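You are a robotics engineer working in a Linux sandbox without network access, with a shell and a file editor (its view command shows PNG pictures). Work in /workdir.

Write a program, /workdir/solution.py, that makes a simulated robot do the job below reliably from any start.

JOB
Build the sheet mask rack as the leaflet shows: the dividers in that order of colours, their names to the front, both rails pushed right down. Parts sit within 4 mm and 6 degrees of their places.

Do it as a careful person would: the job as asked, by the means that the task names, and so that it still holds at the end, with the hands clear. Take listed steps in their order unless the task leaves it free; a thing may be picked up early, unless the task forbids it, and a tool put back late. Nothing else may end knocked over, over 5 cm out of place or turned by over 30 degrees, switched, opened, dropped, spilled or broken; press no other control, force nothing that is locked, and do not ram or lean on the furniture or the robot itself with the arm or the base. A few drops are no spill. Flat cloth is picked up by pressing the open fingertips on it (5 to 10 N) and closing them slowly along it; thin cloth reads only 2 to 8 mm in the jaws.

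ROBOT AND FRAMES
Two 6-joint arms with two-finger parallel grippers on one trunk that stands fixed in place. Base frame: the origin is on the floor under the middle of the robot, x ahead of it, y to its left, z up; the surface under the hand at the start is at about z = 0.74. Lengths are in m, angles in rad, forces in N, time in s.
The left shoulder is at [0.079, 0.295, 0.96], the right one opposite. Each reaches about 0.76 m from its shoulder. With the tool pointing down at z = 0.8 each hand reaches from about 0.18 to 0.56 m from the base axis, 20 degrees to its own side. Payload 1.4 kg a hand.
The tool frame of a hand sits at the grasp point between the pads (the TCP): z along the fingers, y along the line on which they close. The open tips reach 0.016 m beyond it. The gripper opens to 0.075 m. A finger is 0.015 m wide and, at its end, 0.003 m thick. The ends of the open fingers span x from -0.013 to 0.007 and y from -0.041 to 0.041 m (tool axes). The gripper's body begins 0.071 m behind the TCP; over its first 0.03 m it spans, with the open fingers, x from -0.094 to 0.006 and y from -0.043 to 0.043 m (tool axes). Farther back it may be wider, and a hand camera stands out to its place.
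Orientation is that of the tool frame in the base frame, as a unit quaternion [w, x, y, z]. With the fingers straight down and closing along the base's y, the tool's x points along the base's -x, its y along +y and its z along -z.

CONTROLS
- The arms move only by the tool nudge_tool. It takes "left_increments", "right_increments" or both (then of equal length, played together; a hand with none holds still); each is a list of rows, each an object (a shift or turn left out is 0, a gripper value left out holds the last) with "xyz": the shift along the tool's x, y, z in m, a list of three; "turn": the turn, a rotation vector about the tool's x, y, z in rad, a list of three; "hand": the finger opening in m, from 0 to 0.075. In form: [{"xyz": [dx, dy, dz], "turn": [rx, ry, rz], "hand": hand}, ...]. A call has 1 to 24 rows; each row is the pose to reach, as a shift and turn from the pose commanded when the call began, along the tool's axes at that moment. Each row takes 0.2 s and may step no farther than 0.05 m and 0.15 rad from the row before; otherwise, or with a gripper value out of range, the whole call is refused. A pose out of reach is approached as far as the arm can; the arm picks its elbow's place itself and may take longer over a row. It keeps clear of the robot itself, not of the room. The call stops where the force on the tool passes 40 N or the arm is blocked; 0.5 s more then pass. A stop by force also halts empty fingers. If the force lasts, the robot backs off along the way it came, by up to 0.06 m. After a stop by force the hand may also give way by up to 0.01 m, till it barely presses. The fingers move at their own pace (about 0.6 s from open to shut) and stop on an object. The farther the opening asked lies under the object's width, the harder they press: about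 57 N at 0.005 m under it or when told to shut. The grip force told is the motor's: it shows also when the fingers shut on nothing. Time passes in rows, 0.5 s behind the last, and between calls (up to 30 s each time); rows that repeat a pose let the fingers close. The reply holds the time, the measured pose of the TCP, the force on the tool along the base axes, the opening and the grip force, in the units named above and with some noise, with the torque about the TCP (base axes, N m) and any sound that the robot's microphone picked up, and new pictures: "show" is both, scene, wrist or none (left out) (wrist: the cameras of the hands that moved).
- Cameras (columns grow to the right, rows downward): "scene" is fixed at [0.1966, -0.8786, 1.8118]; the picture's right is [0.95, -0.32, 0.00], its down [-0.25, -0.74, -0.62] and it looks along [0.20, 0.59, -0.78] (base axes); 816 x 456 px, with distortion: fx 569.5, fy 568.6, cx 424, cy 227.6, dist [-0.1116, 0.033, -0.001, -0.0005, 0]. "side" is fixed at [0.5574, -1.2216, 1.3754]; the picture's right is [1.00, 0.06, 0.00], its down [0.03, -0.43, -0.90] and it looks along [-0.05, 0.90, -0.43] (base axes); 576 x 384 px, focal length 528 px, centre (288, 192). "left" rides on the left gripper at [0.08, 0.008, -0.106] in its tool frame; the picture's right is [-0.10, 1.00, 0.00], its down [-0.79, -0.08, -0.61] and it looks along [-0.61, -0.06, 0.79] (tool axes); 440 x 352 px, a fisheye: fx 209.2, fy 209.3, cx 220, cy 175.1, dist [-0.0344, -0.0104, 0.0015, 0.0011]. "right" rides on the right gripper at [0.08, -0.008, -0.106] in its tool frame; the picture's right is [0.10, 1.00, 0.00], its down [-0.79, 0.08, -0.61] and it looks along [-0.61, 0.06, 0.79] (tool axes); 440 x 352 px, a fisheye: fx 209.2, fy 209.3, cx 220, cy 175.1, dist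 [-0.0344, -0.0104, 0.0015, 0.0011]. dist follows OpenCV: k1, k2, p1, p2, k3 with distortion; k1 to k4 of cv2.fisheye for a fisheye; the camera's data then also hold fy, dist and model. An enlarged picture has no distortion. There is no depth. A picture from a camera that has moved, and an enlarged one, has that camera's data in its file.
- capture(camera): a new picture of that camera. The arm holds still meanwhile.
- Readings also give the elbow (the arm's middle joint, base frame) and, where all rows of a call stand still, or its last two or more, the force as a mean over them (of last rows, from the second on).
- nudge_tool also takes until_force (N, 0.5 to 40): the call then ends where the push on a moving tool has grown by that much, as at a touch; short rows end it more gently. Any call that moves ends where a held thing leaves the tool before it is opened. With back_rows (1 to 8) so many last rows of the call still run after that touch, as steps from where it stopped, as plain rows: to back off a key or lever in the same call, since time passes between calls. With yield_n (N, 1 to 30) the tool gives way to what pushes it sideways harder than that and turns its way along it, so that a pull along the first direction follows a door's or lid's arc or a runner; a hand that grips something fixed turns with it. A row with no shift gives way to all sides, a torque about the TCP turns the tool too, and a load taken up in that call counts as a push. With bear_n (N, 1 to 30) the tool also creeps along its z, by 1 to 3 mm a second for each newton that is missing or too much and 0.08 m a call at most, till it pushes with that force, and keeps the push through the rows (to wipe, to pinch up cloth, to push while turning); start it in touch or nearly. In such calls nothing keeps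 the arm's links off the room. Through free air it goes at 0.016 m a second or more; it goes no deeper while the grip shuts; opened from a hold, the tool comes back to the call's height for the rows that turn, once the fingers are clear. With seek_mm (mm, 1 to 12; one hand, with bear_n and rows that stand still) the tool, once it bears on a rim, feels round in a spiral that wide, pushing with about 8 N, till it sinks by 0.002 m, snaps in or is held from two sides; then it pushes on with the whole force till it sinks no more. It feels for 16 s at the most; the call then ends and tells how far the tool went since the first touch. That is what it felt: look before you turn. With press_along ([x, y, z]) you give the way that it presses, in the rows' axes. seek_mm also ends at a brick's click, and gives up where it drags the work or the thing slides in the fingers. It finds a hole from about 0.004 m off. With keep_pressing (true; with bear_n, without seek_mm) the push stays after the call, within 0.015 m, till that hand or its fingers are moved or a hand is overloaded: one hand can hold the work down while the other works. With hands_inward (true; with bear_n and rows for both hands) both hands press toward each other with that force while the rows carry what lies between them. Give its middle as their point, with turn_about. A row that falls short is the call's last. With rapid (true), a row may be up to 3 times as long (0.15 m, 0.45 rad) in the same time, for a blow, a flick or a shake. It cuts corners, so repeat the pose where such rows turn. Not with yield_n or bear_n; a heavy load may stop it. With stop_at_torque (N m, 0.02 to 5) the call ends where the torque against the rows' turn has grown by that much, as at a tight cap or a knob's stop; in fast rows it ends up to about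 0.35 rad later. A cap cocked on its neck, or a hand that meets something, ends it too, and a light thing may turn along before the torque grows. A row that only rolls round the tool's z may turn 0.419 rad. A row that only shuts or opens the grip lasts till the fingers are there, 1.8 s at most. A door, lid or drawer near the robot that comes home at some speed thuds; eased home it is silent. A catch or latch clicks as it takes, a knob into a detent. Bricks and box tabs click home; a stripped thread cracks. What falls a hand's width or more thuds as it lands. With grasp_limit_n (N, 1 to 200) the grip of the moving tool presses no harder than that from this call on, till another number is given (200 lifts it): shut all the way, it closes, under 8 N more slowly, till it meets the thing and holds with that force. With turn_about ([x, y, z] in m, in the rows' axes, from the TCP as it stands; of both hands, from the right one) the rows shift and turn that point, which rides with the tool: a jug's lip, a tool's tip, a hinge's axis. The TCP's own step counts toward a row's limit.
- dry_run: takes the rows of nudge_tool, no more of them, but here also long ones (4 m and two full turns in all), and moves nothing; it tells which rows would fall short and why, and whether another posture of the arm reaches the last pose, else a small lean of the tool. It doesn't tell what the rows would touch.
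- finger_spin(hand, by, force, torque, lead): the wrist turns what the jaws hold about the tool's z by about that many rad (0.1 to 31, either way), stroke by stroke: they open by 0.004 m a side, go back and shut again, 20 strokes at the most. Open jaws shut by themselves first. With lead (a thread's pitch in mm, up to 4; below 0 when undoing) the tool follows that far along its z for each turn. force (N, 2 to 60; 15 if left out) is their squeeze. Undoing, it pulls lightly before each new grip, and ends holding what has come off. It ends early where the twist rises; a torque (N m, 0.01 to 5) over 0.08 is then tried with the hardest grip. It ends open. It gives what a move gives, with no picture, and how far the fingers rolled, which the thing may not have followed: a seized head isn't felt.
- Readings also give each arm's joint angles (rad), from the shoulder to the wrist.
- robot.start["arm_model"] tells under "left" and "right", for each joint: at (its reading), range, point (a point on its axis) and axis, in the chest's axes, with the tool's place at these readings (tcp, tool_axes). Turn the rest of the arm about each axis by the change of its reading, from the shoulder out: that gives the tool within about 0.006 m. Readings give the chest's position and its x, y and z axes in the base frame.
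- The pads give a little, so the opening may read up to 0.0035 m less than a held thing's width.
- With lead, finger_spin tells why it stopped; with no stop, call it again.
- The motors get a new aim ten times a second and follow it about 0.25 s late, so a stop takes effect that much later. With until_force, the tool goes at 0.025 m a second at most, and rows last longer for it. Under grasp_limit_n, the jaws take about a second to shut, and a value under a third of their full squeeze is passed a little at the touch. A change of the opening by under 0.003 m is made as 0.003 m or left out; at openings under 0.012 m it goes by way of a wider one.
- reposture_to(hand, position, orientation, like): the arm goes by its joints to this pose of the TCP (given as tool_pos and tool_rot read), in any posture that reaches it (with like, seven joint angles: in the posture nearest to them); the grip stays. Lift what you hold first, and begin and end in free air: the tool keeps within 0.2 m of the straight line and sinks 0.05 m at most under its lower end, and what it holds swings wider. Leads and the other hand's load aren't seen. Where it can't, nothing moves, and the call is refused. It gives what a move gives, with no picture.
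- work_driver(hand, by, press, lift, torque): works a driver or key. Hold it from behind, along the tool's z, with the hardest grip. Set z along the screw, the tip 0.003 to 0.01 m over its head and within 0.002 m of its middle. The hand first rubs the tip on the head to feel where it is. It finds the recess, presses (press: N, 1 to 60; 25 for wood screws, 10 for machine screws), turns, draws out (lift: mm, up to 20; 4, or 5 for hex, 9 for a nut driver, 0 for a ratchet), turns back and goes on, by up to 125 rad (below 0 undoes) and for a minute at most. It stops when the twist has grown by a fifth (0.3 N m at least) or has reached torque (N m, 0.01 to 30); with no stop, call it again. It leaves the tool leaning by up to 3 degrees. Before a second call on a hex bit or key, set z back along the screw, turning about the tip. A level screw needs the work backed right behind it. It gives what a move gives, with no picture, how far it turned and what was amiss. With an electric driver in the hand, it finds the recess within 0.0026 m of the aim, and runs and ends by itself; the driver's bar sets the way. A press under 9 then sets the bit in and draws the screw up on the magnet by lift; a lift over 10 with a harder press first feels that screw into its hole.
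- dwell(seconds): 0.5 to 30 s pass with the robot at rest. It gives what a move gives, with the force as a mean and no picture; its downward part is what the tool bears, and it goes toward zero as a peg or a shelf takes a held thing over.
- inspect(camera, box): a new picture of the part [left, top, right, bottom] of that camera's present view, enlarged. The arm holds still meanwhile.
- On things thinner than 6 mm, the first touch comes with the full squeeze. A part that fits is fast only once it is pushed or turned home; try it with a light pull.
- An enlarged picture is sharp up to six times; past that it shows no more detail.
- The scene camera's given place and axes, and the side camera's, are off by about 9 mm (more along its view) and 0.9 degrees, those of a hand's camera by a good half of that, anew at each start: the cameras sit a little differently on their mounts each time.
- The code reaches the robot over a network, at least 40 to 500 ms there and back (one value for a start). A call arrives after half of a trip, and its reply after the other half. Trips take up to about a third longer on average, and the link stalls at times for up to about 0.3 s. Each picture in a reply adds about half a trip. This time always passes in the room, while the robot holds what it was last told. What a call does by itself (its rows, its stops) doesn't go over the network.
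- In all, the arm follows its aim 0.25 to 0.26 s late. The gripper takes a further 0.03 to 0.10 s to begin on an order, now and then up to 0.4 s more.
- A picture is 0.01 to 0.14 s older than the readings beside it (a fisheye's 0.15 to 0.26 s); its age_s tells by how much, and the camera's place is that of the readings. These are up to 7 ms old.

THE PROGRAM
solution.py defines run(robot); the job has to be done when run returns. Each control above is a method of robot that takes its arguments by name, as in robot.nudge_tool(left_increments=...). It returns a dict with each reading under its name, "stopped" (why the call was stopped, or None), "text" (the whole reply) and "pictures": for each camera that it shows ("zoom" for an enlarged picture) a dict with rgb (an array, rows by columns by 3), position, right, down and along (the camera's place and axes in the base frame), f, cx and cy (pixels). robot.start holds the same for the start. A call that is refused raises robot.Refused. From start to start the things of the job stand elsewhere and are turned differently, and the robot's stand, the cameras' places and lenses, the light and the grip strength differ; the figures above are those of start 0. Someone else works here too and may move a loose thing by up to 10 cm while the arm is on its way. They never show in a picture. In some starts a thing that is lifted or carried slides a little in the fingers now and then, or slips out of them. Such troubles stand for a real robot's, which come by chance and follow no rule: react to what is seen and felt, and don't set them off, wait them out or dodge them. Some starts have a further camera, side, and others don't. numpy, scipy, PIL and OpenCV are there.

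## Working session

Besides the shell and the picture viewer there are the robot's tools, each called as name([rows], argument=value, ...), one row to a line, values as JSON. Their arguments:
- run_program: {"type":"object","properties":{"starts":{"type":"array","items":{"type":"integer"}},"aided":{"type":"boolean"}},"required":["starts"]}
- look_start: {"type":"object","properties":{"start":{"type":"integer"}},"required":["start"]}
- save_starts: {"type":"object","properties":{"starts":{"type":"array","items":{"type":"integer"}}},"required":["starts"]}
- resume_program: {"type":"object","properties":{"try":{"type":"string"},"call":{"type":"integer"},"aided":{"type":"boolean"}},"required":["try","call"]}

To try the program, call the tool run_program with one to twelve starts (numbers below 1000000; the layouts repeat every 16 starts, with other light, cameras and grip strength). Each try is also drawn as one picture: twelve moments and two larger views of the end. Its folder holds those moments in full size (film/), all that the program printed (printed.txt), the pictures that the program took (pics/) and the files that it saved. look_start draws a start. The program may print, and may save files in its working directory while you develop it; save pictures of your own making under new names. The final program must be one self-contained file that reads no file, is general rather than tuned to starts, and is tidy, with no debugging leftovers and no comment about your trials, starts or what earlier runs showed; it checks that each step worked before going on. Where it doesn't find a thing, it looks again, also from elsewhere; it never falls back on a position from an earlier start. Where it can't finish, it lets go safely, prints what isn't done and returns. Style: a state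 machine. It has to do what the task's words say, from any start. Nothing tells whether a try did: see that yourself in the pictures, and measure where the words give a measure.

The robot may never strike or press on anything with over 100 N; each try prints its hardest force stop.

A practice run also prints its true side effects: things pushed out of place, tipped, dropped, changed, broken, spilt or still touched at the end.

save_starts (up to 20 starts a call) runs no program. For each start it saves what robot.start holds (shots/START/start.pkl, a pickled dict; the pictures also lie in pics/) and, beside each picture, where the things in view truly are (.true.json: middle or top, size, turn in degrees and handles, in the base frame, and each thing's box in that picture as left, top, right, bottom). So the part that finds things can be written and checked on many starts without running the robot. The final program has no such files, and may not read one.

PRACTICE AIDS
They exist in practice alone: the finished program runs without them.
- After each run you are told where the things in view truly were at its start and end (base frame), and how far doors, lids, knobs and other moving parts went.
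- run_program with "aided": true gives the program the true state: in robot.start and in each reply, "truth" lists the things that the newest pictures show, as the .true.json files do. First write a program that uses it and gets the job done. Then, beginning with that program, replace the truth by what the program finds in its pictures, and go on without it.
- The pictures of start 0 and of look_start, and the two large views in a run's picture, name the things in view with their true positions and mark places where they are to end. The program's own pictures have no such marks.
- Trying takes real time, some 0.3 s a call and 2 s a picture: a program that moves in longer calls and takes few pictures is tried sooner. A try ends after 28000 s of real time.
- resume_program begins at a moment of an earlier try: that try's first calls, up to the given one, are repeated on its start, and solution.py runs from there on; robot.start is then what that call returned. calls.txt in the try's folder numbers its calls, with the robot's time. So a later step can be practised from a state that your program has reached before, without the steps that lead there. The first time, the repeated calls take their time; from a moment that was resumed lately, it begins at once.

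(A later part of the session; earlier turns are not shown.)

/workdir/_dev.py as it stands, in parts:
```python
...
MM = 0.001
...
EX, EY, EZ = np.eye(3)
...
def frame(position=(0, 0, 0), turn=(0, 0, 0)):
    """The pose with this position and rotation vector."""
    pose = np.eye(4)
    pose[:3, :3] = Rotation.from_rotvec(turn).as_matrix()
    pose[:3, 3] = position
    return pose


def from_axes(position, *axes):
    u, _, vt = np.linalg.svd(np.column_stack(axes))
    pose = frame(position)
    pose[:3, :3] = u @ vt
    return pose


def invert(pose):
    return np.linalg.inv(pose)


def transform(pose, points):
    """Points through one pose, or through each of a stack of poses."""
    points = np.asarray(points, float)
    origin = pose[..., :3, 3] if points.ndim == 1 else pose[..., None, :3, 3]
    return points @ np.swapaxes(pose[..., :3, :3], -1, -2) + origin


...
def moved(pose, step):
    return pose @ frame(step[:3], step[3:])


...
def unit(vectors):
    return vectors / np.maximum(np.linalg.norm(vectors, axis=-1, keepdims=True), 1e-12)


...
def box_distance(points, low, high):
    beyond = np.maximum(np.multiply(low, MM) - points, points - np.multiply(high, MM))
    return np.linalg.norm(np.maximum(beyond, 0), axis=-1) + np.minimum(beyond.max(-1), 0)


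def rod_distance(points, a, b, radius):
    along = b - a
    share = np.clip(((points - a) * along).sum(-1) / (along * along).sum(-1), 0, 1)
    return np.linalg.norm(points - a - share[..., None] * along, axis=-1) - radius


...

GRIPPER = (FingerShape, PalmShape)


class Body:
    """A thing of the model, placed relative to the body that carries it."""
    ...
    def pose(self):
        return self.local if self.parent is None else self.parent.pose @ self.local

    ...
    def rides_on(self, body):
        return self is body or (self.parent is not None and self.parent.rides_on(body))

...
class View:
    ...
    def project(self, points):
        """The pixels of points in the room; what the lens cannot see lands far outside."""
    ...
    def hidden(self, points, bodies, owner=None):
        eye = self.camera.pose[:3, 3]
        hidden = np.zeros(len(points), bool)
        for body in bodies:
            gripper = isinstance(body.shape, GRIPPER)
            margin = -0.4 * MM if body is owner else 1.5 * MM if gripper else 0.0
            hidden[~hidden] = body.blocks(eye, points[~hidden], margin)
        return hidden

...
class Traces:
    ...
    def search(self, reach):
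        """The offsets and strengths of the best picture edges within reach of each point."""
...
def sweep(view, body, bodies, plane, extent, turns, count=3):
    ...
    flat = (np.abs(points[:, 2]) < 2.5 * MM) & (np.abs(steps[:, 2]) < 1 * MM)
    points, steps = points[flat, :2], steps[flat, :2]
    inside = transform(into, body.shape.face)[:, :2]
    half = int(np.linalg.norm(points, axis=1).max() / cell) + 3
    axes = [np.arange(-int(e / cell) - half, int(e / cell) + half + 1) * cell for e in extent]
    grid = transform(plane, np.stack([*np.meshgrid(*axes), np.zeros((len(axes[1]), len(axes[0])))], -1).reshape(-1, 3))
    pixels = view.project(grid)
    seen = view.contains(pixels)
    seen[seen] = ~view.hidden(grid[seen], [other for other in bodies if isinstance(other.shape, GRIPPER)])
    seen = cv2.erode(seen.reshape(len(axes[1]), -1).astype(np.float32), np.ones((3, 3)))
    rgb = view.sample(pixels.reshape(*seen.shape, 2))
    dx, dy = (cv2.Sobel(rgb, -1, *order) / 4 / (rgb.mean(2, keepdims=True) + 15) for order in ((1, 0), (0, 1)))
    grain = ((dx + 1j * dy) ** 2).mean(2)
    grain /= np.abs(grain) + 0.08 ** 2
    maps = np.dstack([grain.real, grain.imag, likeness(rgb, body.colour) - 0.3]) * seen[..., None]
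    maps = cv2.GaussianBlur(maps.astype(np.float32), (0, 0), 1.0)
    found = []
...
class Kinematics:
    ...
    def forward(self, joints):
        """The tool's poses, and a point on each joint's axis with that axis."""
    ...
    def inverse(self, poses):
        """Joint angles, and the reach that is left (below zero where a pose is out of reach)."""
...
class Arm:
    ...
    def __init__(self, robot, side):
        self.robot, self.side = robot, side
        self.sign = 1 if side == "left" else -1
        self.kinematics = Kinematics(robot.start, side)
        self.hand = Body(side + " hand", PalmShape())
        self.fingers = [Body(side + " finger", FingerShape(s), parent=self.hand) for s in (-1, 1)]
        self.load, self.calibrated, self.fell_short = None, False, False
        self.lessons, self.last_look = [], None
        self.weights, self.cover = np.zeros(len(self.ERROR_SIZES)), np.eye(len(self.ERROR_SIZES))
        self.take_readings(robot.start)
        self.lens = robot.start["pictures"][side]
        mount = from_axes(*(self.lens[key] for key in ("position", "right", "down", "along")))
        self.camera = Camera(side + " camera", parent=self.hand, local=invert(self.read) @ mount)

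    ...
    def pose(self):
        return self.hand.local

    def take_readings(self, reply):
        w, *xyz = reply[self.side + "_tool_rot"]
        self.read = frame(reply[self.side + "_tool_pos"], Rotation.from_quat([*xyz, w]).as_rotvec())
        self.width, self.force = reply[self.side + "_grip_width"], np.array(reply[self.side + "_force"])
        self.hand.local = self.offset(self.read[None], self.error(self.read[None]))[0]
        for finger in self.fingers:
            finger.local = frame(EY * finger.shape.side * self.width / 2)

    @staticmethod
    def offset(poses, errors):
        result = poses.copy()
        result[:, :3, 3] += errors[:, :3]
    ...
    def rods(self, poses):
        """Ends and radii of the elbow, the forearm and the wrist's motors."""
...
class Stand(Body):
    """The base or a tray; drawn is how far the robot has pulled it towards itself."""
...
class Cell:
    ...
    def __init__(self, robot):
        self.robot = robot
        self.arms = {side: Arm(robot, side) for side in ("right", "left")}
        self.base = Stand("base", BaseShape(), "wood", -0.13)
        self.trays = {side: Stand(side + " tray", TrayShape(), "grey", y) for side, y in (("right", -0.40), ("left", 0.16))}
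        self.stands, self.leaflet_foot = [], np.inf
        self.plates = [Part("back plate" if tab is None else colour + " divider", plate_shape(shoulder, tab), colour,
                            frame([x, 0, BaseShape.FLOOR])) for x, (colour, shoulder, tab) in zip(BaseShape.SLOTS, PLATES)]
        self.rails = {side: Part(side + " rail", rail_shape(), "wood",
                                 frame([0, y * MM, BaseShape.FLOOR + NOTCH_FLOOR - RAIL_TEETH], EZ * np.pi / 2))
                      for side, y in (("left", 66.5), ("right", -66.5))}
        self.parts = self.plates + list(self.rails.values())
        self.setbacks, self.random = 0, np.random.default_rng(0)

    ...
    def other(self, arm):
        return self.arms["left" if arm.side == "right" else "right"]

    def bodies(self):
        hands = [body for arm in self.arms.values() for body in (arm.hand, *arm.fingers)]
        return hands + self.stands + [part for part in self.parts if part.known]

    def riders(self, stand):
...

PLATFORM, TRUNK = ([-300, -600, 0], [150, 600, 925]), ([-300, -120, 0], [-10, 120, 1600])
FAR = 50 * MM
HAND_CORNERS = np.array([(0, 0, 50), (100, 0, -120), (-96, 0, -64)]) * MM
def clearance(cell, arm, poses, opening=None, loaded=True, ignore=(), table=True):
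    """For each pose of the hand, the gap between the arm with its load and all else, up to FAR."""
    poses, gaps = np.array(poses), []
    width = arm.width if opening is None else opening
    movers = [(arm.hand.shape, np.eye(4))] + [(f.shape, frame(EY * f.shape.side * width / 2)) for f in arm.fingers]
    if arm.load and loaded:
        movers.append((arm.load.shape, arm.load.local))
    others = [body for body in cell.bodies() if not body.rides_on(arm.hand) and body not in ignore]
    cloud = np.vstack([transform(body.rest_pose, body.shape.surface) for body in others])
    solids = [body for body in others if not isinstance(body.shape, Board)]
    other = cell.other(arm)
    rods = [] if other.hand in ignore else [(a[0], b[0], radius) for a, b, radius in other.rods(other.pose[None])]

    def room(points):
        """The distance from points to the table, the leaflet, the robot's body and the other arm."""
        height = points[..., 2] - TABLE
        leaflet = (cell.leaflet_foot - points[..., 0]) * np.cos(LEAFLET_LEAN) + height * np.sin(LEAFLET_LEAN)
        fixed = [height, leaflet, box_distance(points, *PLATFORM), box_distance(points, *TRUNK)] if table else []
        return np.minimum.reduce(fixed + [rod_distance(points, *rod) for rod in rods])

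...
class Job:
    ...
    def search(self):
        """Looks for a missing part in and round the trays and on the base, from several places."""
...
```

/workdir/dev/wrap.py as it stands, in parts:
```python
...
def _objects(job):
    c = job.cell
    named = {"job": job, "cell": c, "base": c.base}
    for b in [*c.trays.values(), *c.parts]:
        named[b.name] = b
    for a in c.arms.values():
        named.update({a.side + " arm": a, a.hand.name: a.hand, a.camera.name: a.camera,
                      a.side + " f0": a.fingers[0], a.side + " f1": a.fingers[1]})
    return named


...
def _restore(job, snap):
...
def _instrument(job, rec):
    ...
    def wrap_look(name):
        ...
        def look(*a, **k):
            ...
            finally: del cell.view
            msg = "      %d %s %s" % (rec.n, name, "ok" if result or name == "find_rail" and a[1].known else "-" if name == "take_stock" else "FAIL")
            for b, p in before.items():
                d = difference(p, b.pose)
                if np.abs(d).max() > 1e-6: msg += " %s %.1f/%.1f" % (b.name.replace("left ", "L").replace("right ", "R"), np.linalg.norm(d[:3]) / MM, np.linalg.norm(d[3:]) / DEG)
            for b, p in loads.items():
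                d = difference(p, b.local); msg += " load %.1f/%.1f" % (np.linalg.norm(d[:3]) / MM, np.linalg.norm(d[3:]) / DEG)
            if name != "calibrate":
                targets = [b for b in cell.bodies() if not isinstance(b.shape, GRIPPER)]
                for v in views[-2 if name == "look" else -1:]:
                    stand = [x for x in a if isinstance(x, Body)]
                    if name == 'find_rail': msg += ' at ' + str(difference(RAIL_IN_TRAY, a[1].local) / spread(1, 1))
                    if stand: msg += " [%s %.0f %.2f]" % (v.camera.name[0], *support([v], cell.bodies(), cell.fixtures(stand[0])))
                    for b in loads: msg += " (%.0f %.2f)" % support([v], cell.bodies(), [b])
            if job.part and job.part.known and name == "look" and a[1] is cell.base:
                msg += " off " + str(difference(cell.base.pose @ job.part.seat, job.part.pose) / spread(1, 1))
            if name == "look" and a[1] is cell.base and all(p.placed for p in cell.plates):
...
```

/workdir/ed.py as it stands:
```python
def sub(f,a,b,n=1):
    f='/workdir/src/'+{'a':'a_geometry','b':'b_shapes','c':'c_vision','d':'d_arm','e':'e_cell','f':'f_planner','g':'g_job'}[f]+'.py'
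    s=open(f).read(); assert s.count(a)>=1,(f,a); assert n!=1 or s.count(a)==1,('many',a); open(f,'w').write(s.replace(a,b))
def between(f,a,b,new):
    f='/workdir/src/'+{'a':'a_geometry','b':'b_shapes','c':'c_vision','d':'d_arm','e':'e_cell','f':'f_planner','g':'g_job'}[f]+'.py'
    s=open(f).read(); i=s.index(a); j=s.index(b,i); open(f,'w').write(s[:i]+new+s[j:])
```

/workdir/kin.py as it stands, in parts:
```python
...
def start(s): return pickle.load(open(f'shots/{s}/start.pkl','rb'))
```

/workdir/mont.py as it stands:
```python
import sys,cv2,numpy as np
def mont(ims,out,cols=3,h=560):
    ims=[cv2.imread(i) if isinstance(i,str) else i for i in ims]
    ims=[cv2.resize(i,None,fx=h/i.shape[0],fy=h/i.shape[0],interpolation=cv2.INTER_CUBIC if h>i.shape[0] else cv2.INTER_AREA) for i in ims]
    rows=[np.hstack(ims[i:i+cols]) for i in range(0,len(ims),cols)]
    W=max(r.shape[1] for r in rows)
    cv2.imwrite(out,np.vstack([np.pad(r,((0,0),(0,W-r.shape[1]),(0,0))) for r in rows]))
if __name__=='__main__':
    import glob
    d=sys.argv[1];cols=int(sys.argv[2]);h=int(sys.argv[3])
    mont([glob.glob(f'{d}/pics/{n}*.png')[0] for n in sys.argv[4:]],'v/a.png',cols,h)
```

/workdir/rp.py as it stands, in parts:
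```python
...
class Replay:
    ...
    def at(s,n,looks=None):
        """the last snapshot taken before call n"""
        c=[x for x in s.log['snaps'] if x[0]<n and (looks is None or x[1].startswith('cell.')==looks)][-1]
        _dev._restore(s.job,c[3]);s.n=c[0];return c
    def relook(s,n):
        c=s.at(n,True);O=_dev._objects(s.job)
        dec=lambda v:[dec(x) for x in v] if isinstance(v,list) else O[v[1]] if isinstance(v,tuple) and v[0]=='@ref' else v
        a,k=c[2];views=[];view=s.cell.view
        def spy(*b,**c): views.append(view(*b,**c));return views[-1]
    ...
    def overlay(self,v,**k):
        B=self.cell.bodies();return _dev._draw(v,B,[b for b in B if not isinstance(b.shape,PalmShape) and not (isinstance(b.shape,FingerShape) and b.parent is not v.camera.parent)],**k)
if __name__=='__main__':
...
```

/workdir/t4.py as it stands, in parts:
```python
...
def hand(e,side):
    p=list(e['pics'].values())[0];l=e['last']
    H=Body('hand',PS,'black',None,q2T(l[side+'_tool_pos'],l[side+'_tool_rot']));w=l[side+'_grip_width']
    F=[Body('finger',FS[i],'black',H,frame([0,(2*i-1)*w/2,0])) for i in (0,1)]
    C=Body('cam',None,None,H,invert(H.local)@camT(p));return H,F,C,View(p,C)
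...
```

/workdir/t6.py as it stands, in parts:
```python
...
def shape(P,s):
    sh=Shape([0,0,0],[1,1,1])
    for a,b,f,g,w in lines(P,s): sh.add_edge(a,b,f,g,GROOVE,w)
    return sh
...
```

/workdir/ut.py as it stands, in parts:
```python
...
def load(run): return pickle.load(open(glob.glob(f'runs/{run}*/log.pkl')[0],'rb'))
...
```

```bash
cd /workdir && python3 - <<'E'
import pickle,re,glob,numpy as np
for run,nm in (('024_start45','olive'),('024_start71','olive'),('024_start71','pome'),('024_start67','back'),('024_start73','back'),('020_start25','cucu')):
    d='runs/'+run;L=pickle.load(open(d+'/log.pkl','rb'))
    T=open(d+'/trace.txt').read().splitlines()
    n=[int(l.split()[0]) for l in T if re.search(r'CARRY '+nm,l)][0]
    print(run,nm,[l.strip()[-28:] for l in T if re.search(r'CARRY '+nm,l)][:3])
    for k in range(n-1,n+6):
        name,kw,r=L['calls'][k]
        if name!='nudge_tool':
            t=[t for t in r.get('truth',[]) if t['name'].startswith(nm)]
            continue
        s=list(kw)[0].split('_')[0]
        extra=[l for l in r['text'].splitlines() if not re.match(r'(t:|left_|right_|chest|\w+ joints allow)',l)]
        print('  ',k,s,r['t'],r[s+'_tool_pos'],r[s+'_grip_width'],r[s+'_finger_force'],r[s+'_force'],extra)
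E
```

```text
024_start45 olive ['vider left y+29 z55 h-1 l-45', 'ider right y-45 z96 h-1 l+30']
   75 left 162.1 [0.3919, 0.2059, 0.7992] 0.0032 60.5 [-1.0, 0.3, 1.5] []
   76 left 163.9 [0.3929, 0.207, 0.8277] 0.0032 59.9 [0.0, -0.3, -2.0] []
   77 left 172.0 [0.3317, 0.0151, 0.9874] 0.0031 60.2 [-0.7, -0.3, -1.1] []
   78 right 179.1 [0.2734, -0.1427, 1.084] 0.0257 0.0 [0.7, -0.3, 0.7] []
   79 right 182.2 [0.2493, -0.0141, 1.1] 0.0257 0.1 [-0.8, -1.1, -0.7] []
   81 right 189.3 [0.278, -0.0746, 1.0177] 0.0257 0.0 [-0.2, -1.7, -1.2] []
024_start71 olive ['vider left y+29 z57 h-1 l-45', 'ider right y-45 z76 h+1 l-45', 'ider right y-60 z52 h+1 l-53']
   128 left 231.5 [0.5244, 0.1142, 0.7938] 0.0032 53.9 [-1.1, 1.2, 1.3] []
   129 left 233.2 [0.5239, 0.1153, 0.8188] 0.0032 53.6 [0.7, 0.6, -1.4] []
   130 left 239.1 [0.4475, 0.0213, 1.0314] 0.0032 54.2 [2.9, -1.0, -0.5] []
   131 left 240.1 [0.4349, 0.0177, 1.0401] 0.0032 54.4 [-1.0, -0.1, -1.8] []
   132 right 246.5 [0.4607, -0.1503, 1.1116] 0.0258 0.0 [-0.6, -0.4, -0.8] []
   133 right 250.0 [0.3517, -0.0494, 1.1694] 0.0258 0.1 [-0.5, 0.0, -0.7] []
024_start71 pome ['vider right y-30 z67 h+1 l+0']
   387 right 785.6 [0.4695, -0.4844, 0.8111] 0.0035 54.7 [0.7, -0.3, 0.3] ['hardest press of base, trunk or arm so far: 47 N', 'stops so far: 3']
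   388 right 787.3 [0.4698, -0.4844, 0.8374] 0.0035 54.0 [0.3, 0.4, -1.1] ['hardest press of base, trunk or arm so far: 47 N', 'stops so far: 3']
   389 left 792.0 [0.3946, 0.2312, 0.9436] 0.0175 0.0 [2.1, -0.1, 0.2] ['hardest press of base, trunk or arm so far: 47 N', 'stops so far: 3']
   390 left 794.9 [0.3202, 0.357, 0.9747] 0.0175 0.0 [0.4, -0.7, -0.4] ['hardest press of base, trunk or arm so far: 47 N', 'stops so far: 3']
   391 right 800.7 [0.4186, -0.2374, 0.8876] 0.0035 53.8 [0.7, -0.6, 0.4] ['hardest press of base, trunk or arm so far: 47 N', 'stops so far: 3']
   392 right 802.1 [0.4197, -0.1758, 0.8684] 0.0035 53.9 [0.1, -0.6, 8.0] ['hardest press of base, trunk or arm so far: 47 N', 'stops so far: 3']
   393 left 808.1 [0.4057, 0.0739, 0.908] 0.0175 0.0 [-1.0, 0.0, 0.5] ['hardest press of base, trunk or arm so far: 47 N', 'stops so far: 3']
024_start67 back [' plate right y-1 z98 h+1 l-0']
   84 right 190.7 [0.5235, -0.3719, 0.8376] 0.0034 55.1 [-4.0, 2.8, 1.1] []
   85 right 192.5 [0.524, -0.3717, 0.8645] 0.0034 55.4 [-0.3, -0.5, -1.3] []
   86 right 198.0 [0.4821, -0.1067, 0.8896] 0.0034 54.8 [1.0, 0.8, -1.8] []
   87 left 204.6 [0.4242, 0.0948, 0.9137] 0.0749 0.0 [-0.5, 1.6, 0.4] []
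   88 left 207.3 [0.3689, -0.0213, 0.925] 0.0749 0.0 [0.5, -0.3, 2.1] []
024_start73 back ['plate right y+0 z95 h-1 l-15', 'late right y-15 z98 h+1 l-45']
   47 right 98.7 [0.5455, -0.4122, 0.8337] 0.0035 56.9 [-3.0, 0.0, 0.3] []
   48 right 100.5 [0.5444, -0.412, 0.8602] 0.0035 56.5 [0.3, 0.5, -1.7] []
   49 right 107.0 [0.4313, -0.1232, 0.9199] 0.0035 57.3 [3.7, 2.9, -1.2] []
   50 right 110.5 [0.354, -0.1397, 0.8877] 0.0035 56.8 [1.9, 1.5, -0.7] []
   51 left 116.6 [0.2561, 0.0632, 1.0199] 0.0751 0.1 [0.1, 1.4, -1.4] []
   52 left 118.6 [0.2009, 0.0089, 1.0479] 0.0751 0.0 [0.9, -0.3, 0.5] []
020_start25 cucu ['ivider right y+0 z76 h-1 l+0']
   162 right 323.9 [0.5037, -0.4076, 0.8165] 0.0036 57.1 [-0.4, -0.4, 1.0] []
   163 right 325.6 [0.5035, -0.4082, 0.8434] 0.0033 57.4 [0.7, 0.6, -0.4] []
   164 left 330.4 [0.3957, 0.2646, 0.9305] 0.0172 0.1 [0.4, -0.1, -0.8] []
   165 left 332.9 [0.3147, 0.3576, 0.9801] 0.0172 0.0 [0.8, -0.2, 0.6] []
   166 right 338.4 [0.4701, -0.1451, 0.8831] 0.0033 57.4 [0.4, -0.1, 0.8] []
   167 right 339.5 [0.4676, -0.1358, 0.871] 0.0033 57.2 [-1.2, -0.8, -0.2] []
   168 left 345.1 [0.3796, 0.06, 0.9375] 0.0172 0.1 [1.3, -1.1, 1.5] []
```

```bash
cd /workdir && python3 - <<'E'
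from ed import *
sub('b','''GRIPPER = (FingerShape, PalmShape)
''','''class BlockShape(Shape):
    """A plain piece of the robot."""

    def distance(self, points):
        return box_distance(points, self.low / MM, self.high / MM)


ROBOT = (FingerShape, PalmShape, BlockShape)
PLATFORM, TRUNK = BlockShape([-300, -600, 0], [150, 600, 925]), BlockShape([-300, -120, 0], [-10, 120, 1600])
''')
sub('c','''            gripper = isinstance(body.shape, GRIPPER)
            margin = -0.4 * MM if body is owner else 1.5 * MM if gripper else 0.0
''','''            margin = -0.4 * MM if body is owner else 1.5 * MM if isinstance(body.shape, ROBOT) else 0.0
''')
sub('c','isinstance(other.shape, GRIPPER)','isinstance(other.shape, ROBOT)')
sub('f','''PLATFORM, TRUNK = ([-300, -600, 0], [150, 600, 925]), ([-300, -120, 0], [-10, 120, 1600])
''','')
sub('f','box_distance(points, *PLATFORM), box_distance(points, *TRUNK)]','PLATFORM.distance(points), TRUNK.distance(points)]')
sub('f','''    others = [body for body in cell.bodies() if not body.rides_on(arm.hand) and body not in ignore]
''','''    others = [body for body in cell.bodies()
              if not (body.rides_on(arm.hand) or body in ignore or isinstance(body.shape, BlockShape))]
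''')
sub('d','''        self.load, self.calibrated''','''        self.motor = Body(side + " wrist motor", BlockShape([0, -30, -30], [92, 30, 30]), parent=self.hand)
        self.load, self.calibrated''')
sub('d','''            finger.local = frame(EY * finger.shape.side * self.width / 2)
''','''            finger.local = frame(EY * finger.shape.side * self.width / 2)
        (wrist,), (end,), _ = self.rods(self.pose[None])[-1]
        along = unit(transform(invert(self.pose), end) - self.kinematics.wrist)
        self.motor.local = from_axes(self.kinematics.wrist, along, np.cross(EZ, along), EZ)
''')
sub('d','(wrist,), (end,), _ = self.rods','_, (end,), _ = self.rods')
sub('e','''        hands = [body for arm in self.arms.values() for body in (arm.hand, *arm.fingers)]
        return hands + self.stands + [part for part in self.parts if part.known]
''','''        hands = [body for arm in self.arms.values() for body in (arm.hand, arm.motor, *arm.fingers)]
        return hands + [self.platform] + self.stands + [part for part in self.parts if part.known]
''')
sub('e','''        self.base = Stand("base"''','''        self.platform = Body("platform", PLATFORM)
        self.base = Stand("base"''')
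E
sed -i 's/isinstance(b.shape, GRIPPER)/isinstance(b.shape, ROBOT)/' dev/wrap.py
sed -i 's/a.side + " f0": a.fingers\[0\]/a.side + " motor": a.motor, a.side + " f0": a.fingers[0]/' dev/wrap.py
grep -n "GRIPPER\|PLATFORM" *.py dev/*.py | grep -v "^_dev\|^solution\|^_lib" | cut -c1-120
python3 - <<'E'
import re
s=open('/workdir/rp.py').read()
s=s.replace("_dev._restore(s.job,c[3]);s.n=c[0];return c","""_dev._restore(s.job,c[3]);s.n=c[0]
        for a in s.cell.arms.values():
            _,(end,),_=a.rods(a.pose[None])[-1];al=unit(transform(invert(a.pose),end)-a.kinematics.wrist)
            a.motor.local=from_axes(a.kinematics.wrist,al,np.cross(EZ,al),EZ)
        return c""")
s=s.replace("not isinstance(b.shape,PalmShape)","not isinstance(b.shape,(PalmShape,BlockShape))")
open('/workdir/rp.py','w').write(s)
E
python3 rp.py 024_start45 297 325 348
```

```text
t27.py:13:        grip=[Body('g',b.shape,local=b.pose) for b in R.cell.bodies() if isinstance(b.shape,GRIPPER)]
t28.py:13:        grip=[Body('g',b.shape,local=b.pose) for b in R.cell.bodies() if isinstance(b.shape,GRIPPER)]
t33.py:15:        print('  rod',a*1e3,b*1e3,r,[(x,round(ds[x])) for x in m],'table',round((min(a[2],b[2])-r-TABLE)*1e3),
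297 cell.look False
325 cell.look False
348 cell.look False
```

View /workdir/v/a.png

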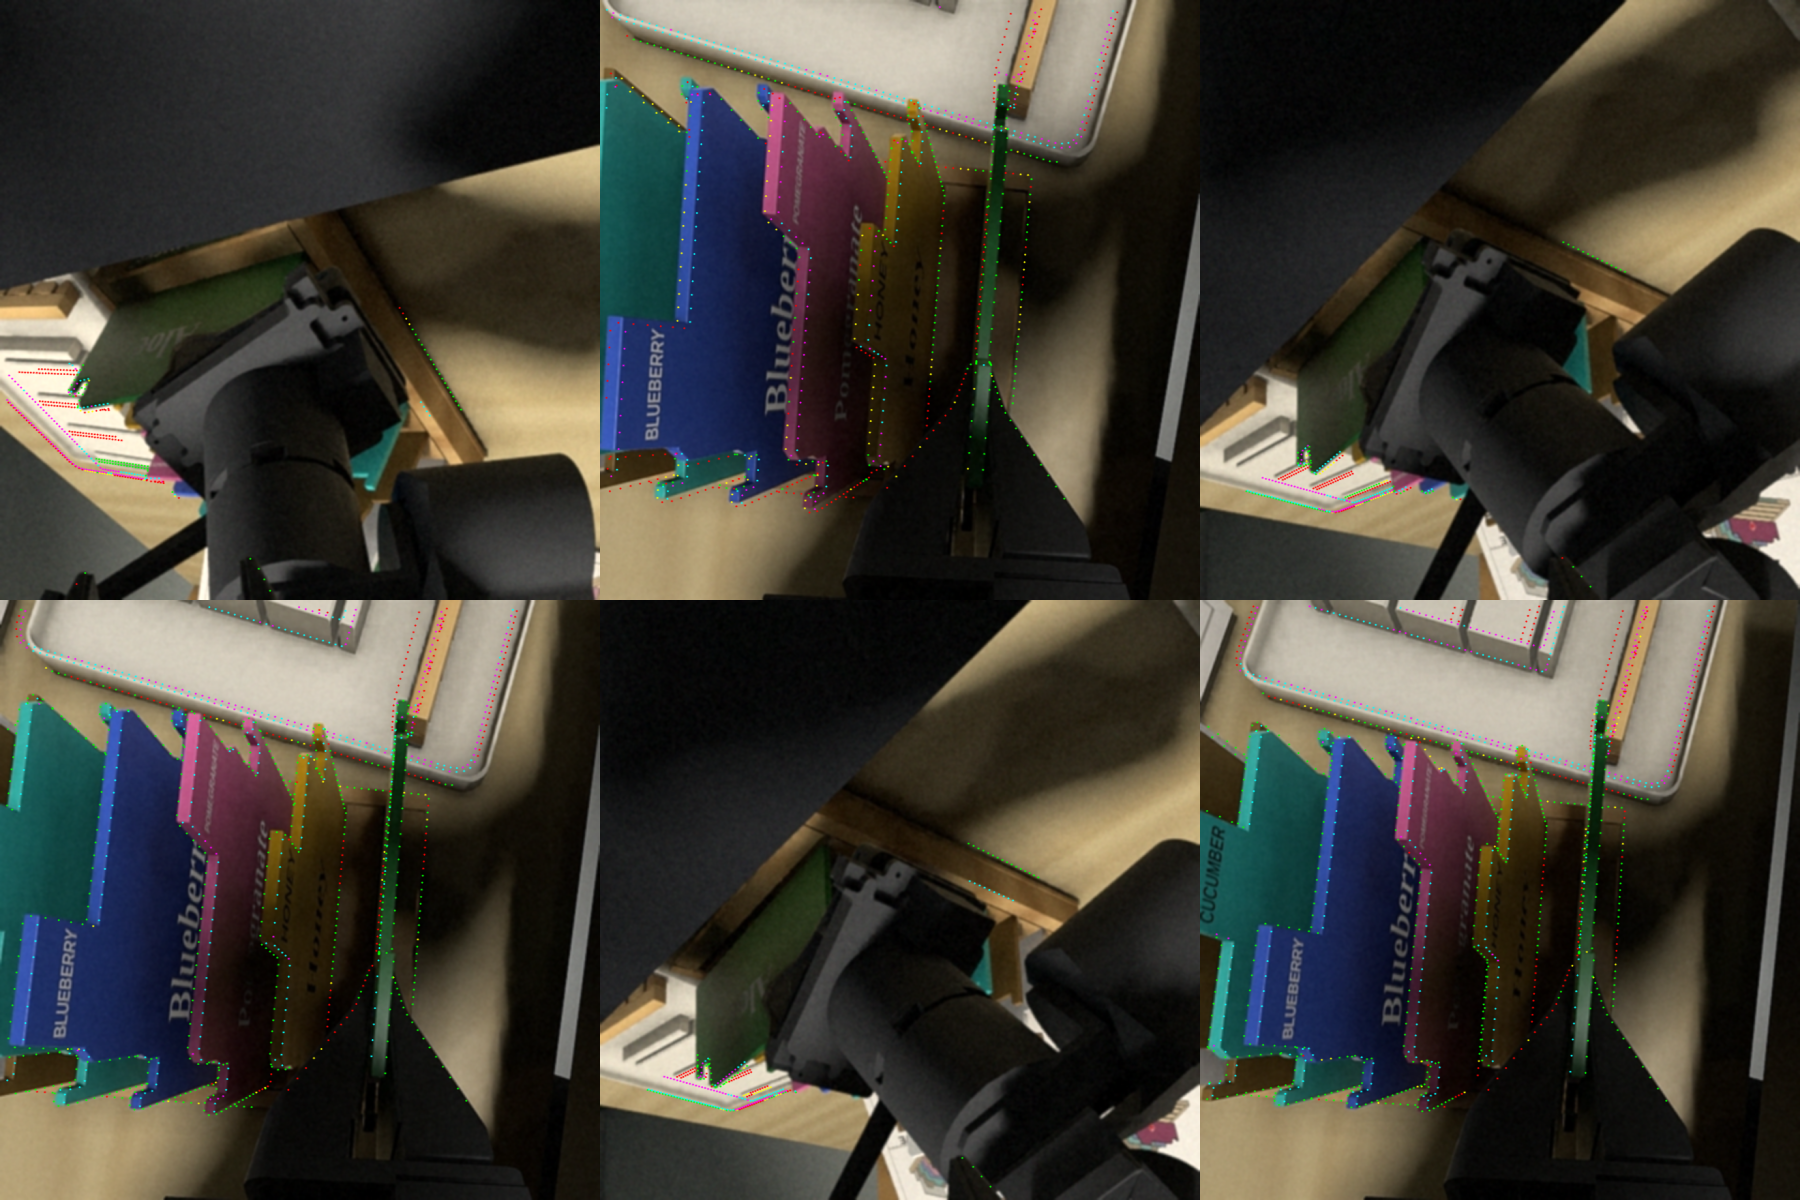

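```bash
cd /workdir && cat > t40.py <<'E'
from rp import *
import pickle
R=Replay('024_start45')
ims=[]
for n in (287,345):
    _,res,views=R.relook(n);v=views[0];print(res is not None, v.camera.pose[:3,3])
    im=np.ascontiguousarray(np.clip(v.rgb[:,:,::-1]*2,0,255).astype(np.uint8));im=cv2.resize(im,None,fx=2,fy=2)
    for x,z,col in ((.12,.893,(0,0,255)),(.13,.893,(0,255,0)),(.14,.893,(255,0,0))):
        u=v.project(np.c_[np.full(40,x),np.linspace(-.15,.15,40),np.full(40,z)])*2
        for p in u: cv2.circle(im,tuple(p.astype(int)),2,col,-1)
    ims.append(im)
S=pickle.load(open('shots/0/start.pkl','rb'));p=S['pictures']['side']
Rm=np.array([p['right'],p['down'],p['along']]);pos=np.array(p['position'])
im=cv2.resize(np.clip(p['rgb'][:,:,::-1]*2.5,0,255).astype(np.uint8),None,fx=3,fy=3)
for x,z,col in ((.12,.893,(0,0,255)),(.13,.893,(0,255,0)),(.14,.893,(255,0,0))):
    l=(np.c_[np.full(30,x),np.linspace(-.45,.45,30),np.full(30,z)]-pos)@Rm.T
    for q in (l[:,:2]/l[:,2:]*p['f']+[p['cx'],p['cy']])*3: cv2.circle(im,tuple(q.astype(int)),2,col,-1)
ims.append(im[200:1000,:700])
mont(ims,'/workdir/v/a.png',3,600)
E
python3 t40.py
```

```text
True [0.06 0.18 1.02]
True [0.06 0.18 1.02]
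```

View /workdir/v/a.png

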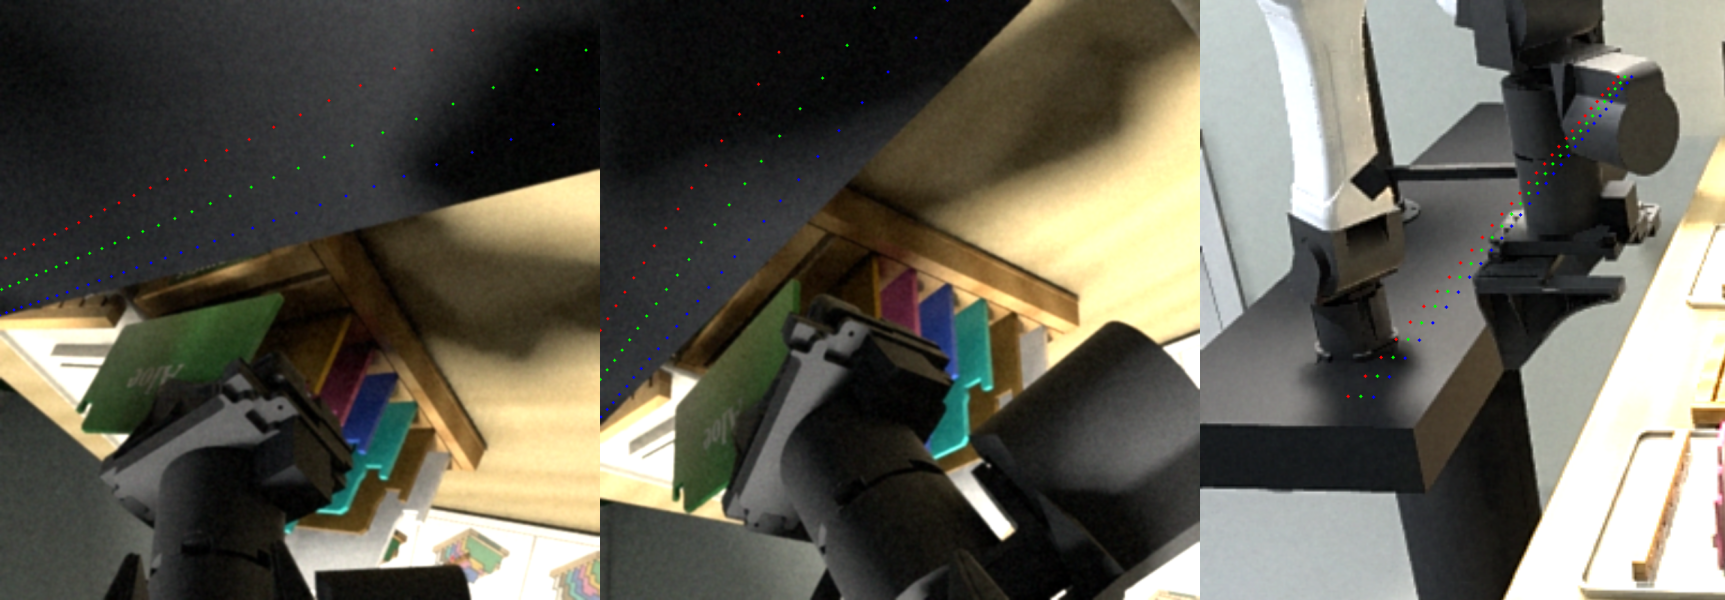

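```bash
cd /workdir && cat > t41.py <<'E'
from rp import *
import pickle
ims=[]
for k,cam in ((0,'side'),(0,'scene'),(2,'scene'),(13,'scene')):
    S=pickle.load(open(f'shots/{k}/start.pkl','rb'));p=S['pictures'][cam]
    Rm=np.array([p['right'],p['down'],p['along']]);pos=np.array(p['position'])
    K=np.array([[p['f'],0,p['cx']],[0,p.get('fy',p['f']),p['cy']],[0,0,1]])
    pj=lambda x:cv2.projectPoints((x-pos)@Rm.T,np.zeros(3),np.zeros(3),K,np.array(p.get('dist',[0,0,0,0]),float))[0][:,0]
    im=cv2.resize(np.clip(p['rgb'][:,:,::-1]*2.5,0,255).astype(np.uint8),None,fx=2,fy=2)
    for x,z,w,col in ((.16,.875,.42,(0,0,255)),(.17,.865,.42,(0,255,0))):
        for line in (np.linspace([x,-w,z],[x,w,z],30),np.linspace([x,-w,z],[x-.2,-w,z],10),np.linspace([x,w,z],[x-.2,w,z],10)):
            for q in pj(line)*2: cv2.circle(im,tuple(q.astype(int)),2,col,-1)
    u=pj(np.array([[.1,0,.87]]))[0]*2;x0=int(np.clip(u[0]-400,0,im.shape[1]-800))
    ims.append(im[:,x0:x0+800])
mont(ims,'/workdir/v/a.png',2,760)
E
python3 t41.py
```

```text
(no output)
```

View /workdir/v/a.png

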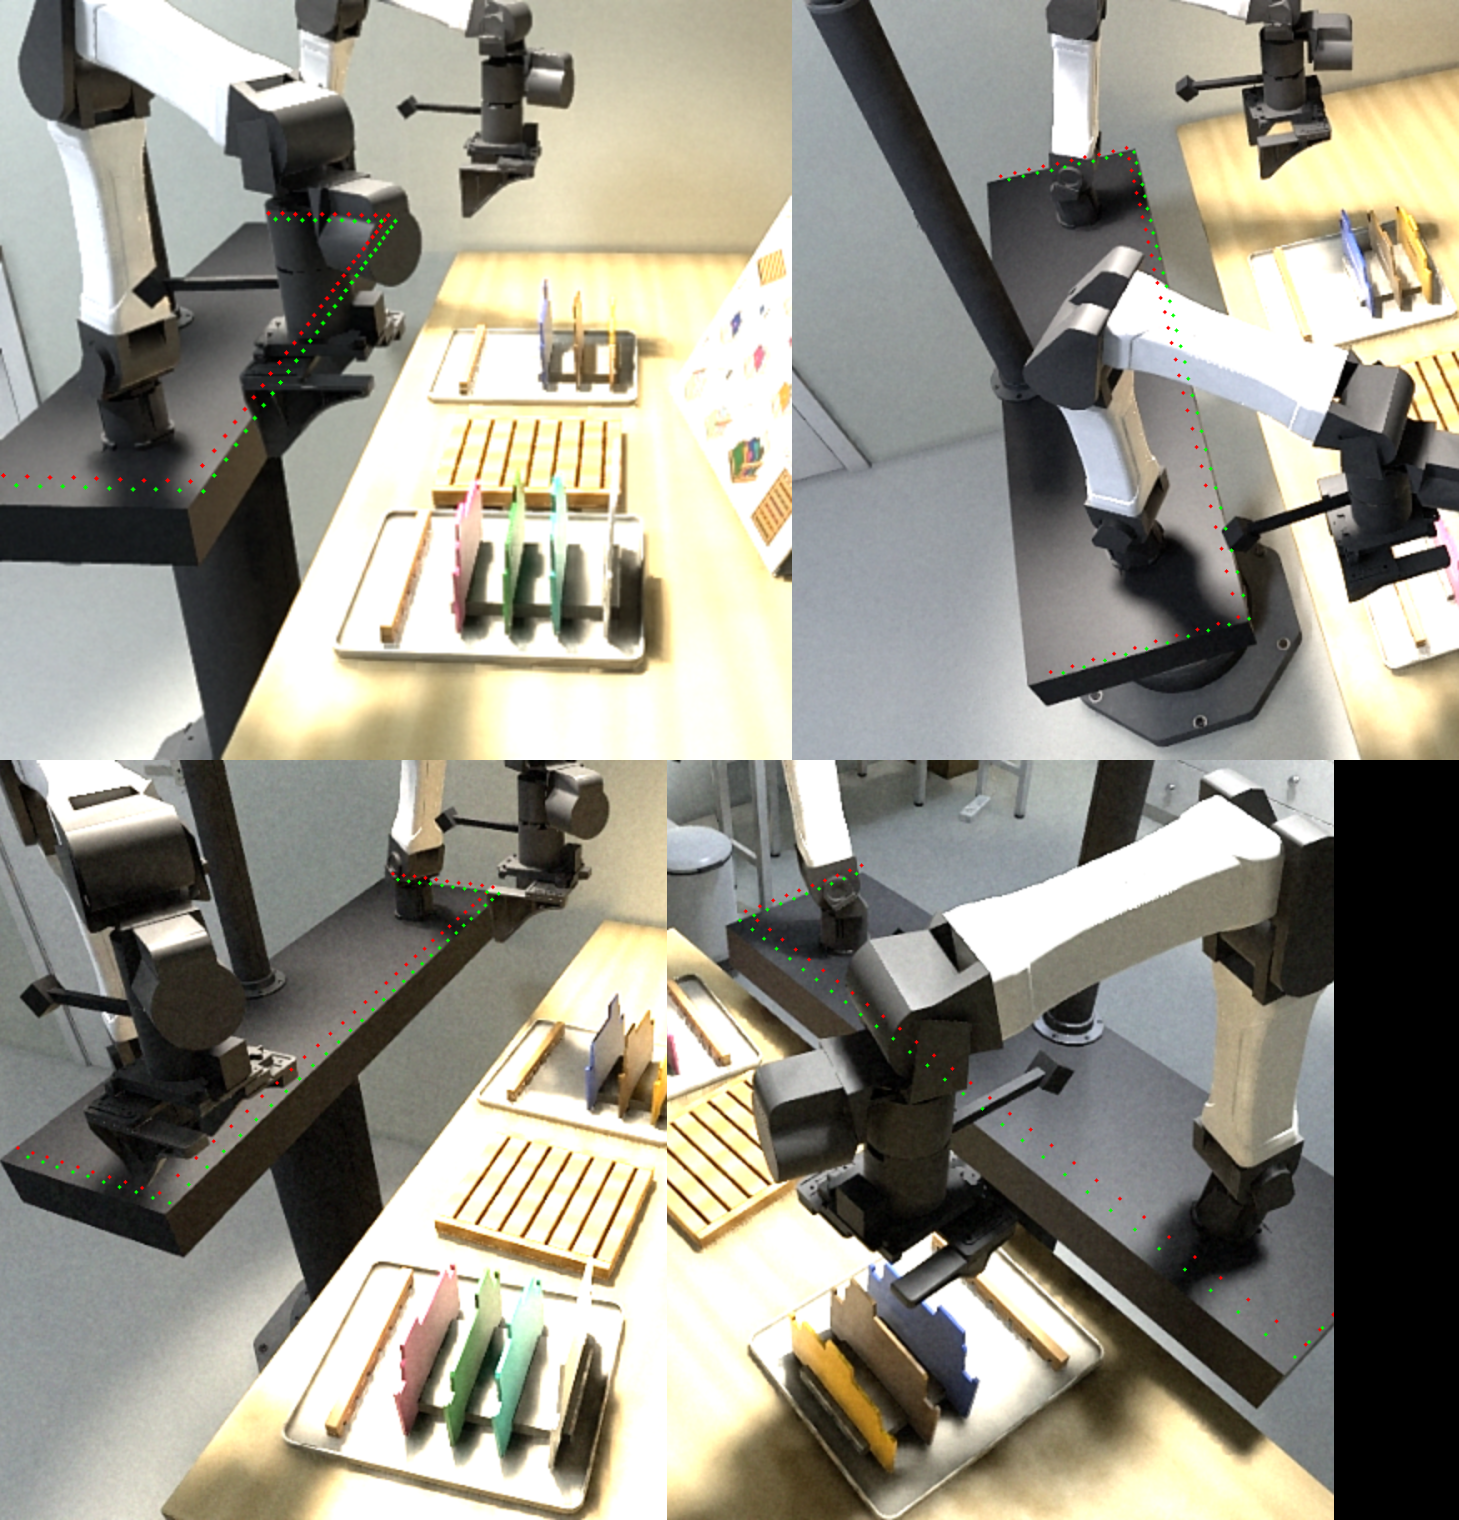

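```bash
cd /workdir && python3 - <<'E'
from ed import *
sub('b','''PLATFORM, TRUNK = BlockShape([-300, -600, 0], [150, 600, 925]), BlockShape([-300, -120, 0], [-10, 120, 1600])
''','''PLATFORM = BlockShape([-60, -420, 800], [176, 420, 856])
SHOULDERS, MAST = BlockShape([-300, -420, 0], [130, 420, 925]), BlockShape([-300, -120, 0], [-10, 120, 1600])
''')
sub('f','''[height, leaflet, PLATFORM.distance(points), TRUNK.distance(points)] if table else []''','''[height, leaflet, *(block.distance(points) for block in (PLATFORM, SHOULDERS, MAST))] if table else []''')
E
cat > t42.py <<'E'
from rp import *
for d in sorted(glob.glob('runs/02[034]*')):
    R=Replay(os.path.basename(d));c=R.cell;low=[]
    for n,(name,kw,r) in R.log['calls'].items():
        if name!='nudge_tool': continue
        side=list(kw)[0].split('_')[0];arm=c.arms[side];arm.take_readings(r)
        pts=np.vstack([transform(b.pose,b.shape.surface) for b in (arm.hand,*arm.fingers)])
        g=PLATFORM.distance(pts).min()*1e3
        far=[r[k] for k in r if 'out of reach' in k or 'clear of' in k]
        if g<18 or far: low.append((n,round(g),far and far[0][:70] or ''))
    print(d[5:],low[:6])
E
python3 t42.py | cut -c1-260;python3 rp.py 024_start45 297 325 348
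```

```text
020_start10 []
020_start19 []
020_start20 []
020_start24 []
020_start25 []
020_start7 [(61, 122, "row 9 (row 9: the arm would meet the robot's body; short by 0.01 m and"), (99, 121, "row 1 (row 1: the arm would meet the robot's body; short by 0.015 m an"), (125, 133, "row 1 (row 1: the arm would meet the robot's body; short by 0.006 
023_start27 []
023_start29 []
023_start30 []
023_start32 []
023_start38 []
023_start44 []
024_start29 [(279, 14, ''), (307, 17, ''), (309, 6, ''), (311, 3, ''), (312, 3, ''), (313, 3, '')]
024_start37 []
024_start45 [(169, 100, "row 9 (row 9: the arm would meet the robot's body; short by 0.011 m an"), (283, 14, ''), (314, 1, ''), (323, 18, ''), (341, -2, ''), (364, -4, '')]
024_start49 []
024_start50 []
024_start63 []
024_start67 []
024_start68 []
024_start71 []
024_start72 []
024_start73 []
024_start74 []
297 cell.look True
325 cell.look True
348 cell.look True
```

```bash
cd /workdir && cat > t43.py <<'E'
from rp import *
R=Replay('024_start45');c=R.cell
R.at(169);arm=c.arms['right']
arm.take_readings(R.log['calls'][168][2]);a=arm.read
print(R.log['calls'][169][2]['right_joint angles'],R.log['calls'][169][2]['right_tool_pos'],R.log['calls'][169][2]['left_tool_pos'])
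rows=R.log['calls'][169][1]['right_increments']
for i,row in enumerate(rows):
    P=moved(a,np.r_[row['xyz'],row['turn']]);q,reach=arm.kinematics.inverse(P[None]);_,pts,_=arm.kinematics.forward(q)
    H=transform(P,arm.hand.shape.surface);cam=transform(P,np.array([.089,0,-.121]))
    print(i+1,P[:3,3]*1e3,q[0],'cam',cam*1e3,'mast %.0f sh %.0f upper %.0f fore %.0f'%(MAST.distance(H).min()*1e3,SHOULDERS.distance(H).min()*1e3,rod_distance(H,pts[0,1],pts[0,2],0).min()*1e3,rod_distance(cam,pts[0,2],pts[0,3],0).min()*1e3))
E
python3 t43.py | cut -c1-200; grep -B3 -A3 "call 169" runs/024_start45/trace.txt | cut -c1-140
```

```text
[-0.627, -0.475, 0.0, 2.328, 1.222, 0.897, -0.178] [0.2161, -0.2924, 0.9729] [0.3145, -0.1407, 0.8777]
1 [ 290.41 -358.08  975.43] [-0.26 -0.03  1.86  1.25  1.49 -0.21] cam [ 192.03 -360.13 1088.92] mast 293 sh 157 upper 110 fore 134
2 [ 275.71 -351.18  974.74] [-0.31 -0.09  1.92  1.24  1.41 -0.2 ] cam [ 174.45 -357.43 1085.51] mast 280 sh 147 upper 101 fore 135
3 [ 262.31 -343.09  974.22] [-0.37 -0.15  1.99  1.24  1.32 -0.2 ] cam [ 157.63 -353.02 1081.48] mast 266 sh 140 upper 90 fore 136
4 [ 250.32 -334.07  973.86] [-0.42 -0.21  2.05  1.24  1.24 -0.2 ] cam [ 141.76 -347.04 1076.86] mast 251 sh 133 upper 80 fore 137
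5 [ 239.78 -324.35  973.66] [-0.47 -0.28  2.12  1.23  1.15 -0.19] cam [ 126.98 -339.64 1071.66] mast 237 sh 120 upper 69 fore 138
6 [ 230.73 -314.17  973.58] [-0.52 -0.34  2.19  1.23  1.07 -0.19] cam [ 113.44 -331.01 1065.9 ] mast 222 sh 107 upper 60 fore 138
7 [ 223.15 -303.77  973.62] [-0.57 -0.4   2.25  1.23  0.99 -0.19] cam [ 101.23 -321.32 1059.59] mast 208 sh 95 upper 46 fore 138
8 [ 217.01 -293.39  973.74] [-0.62 -0.46  2.32  1.23  0.9  -0.18] cam [  90.45 -310.78 1052.75] mast 193 sh 85 upper 34 fore 138
9 [ 212.23 -283.19  973.94] [-0.67 -0.53  2.38  1.22  0.82 -0.18] cam [  81.14 -299.58 1045.41] mast 179 sh 75 upper 23 fore 137
10 [ 212.23 -283.19  973.94] [-0.67 -0.53  2.38  1.22  0.82 -0.18] cam [  81.14 -299.58 1045.41] mast 179 sh 75 upper 23 fore 137
      160 look ok Ltray 0.5/0.4 Lhand 0.4/0.3 [l 325 0.94]
164 t367 cpu83 CARRY blueberry divider left y+31 z76 h+1 l+30
164 t367 cpu83 APPROACH blueberry divider left y+31 z76 h+1 l+30
   call 169   (['right hand out of reach, approached as far as the arm can'], "row 9 (row 9: the arm would meet the robot's body; short by 0
169 t387 cpu86 ALIGN blueberry divider left y+31 z76 h+1 l+30
      171 look ok base 0.6/0.1 Rhand 18.3/1.2 Lhand 1.7/1.5 load 1.8/0.8 [r 451 0.97] (118 0.91) [l 472 0.93] (75 0.88) off [-24.3    0.25  
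      175 look ok base 1.1/0.1 Rhand 1.3/0.3 Lhand 1.3/0.2 load 0.4/0.2 [r 472 0.98] (113 0.94) [l 486 0.88] (76 0.91) off [-1.59 -2.88 20.0
```

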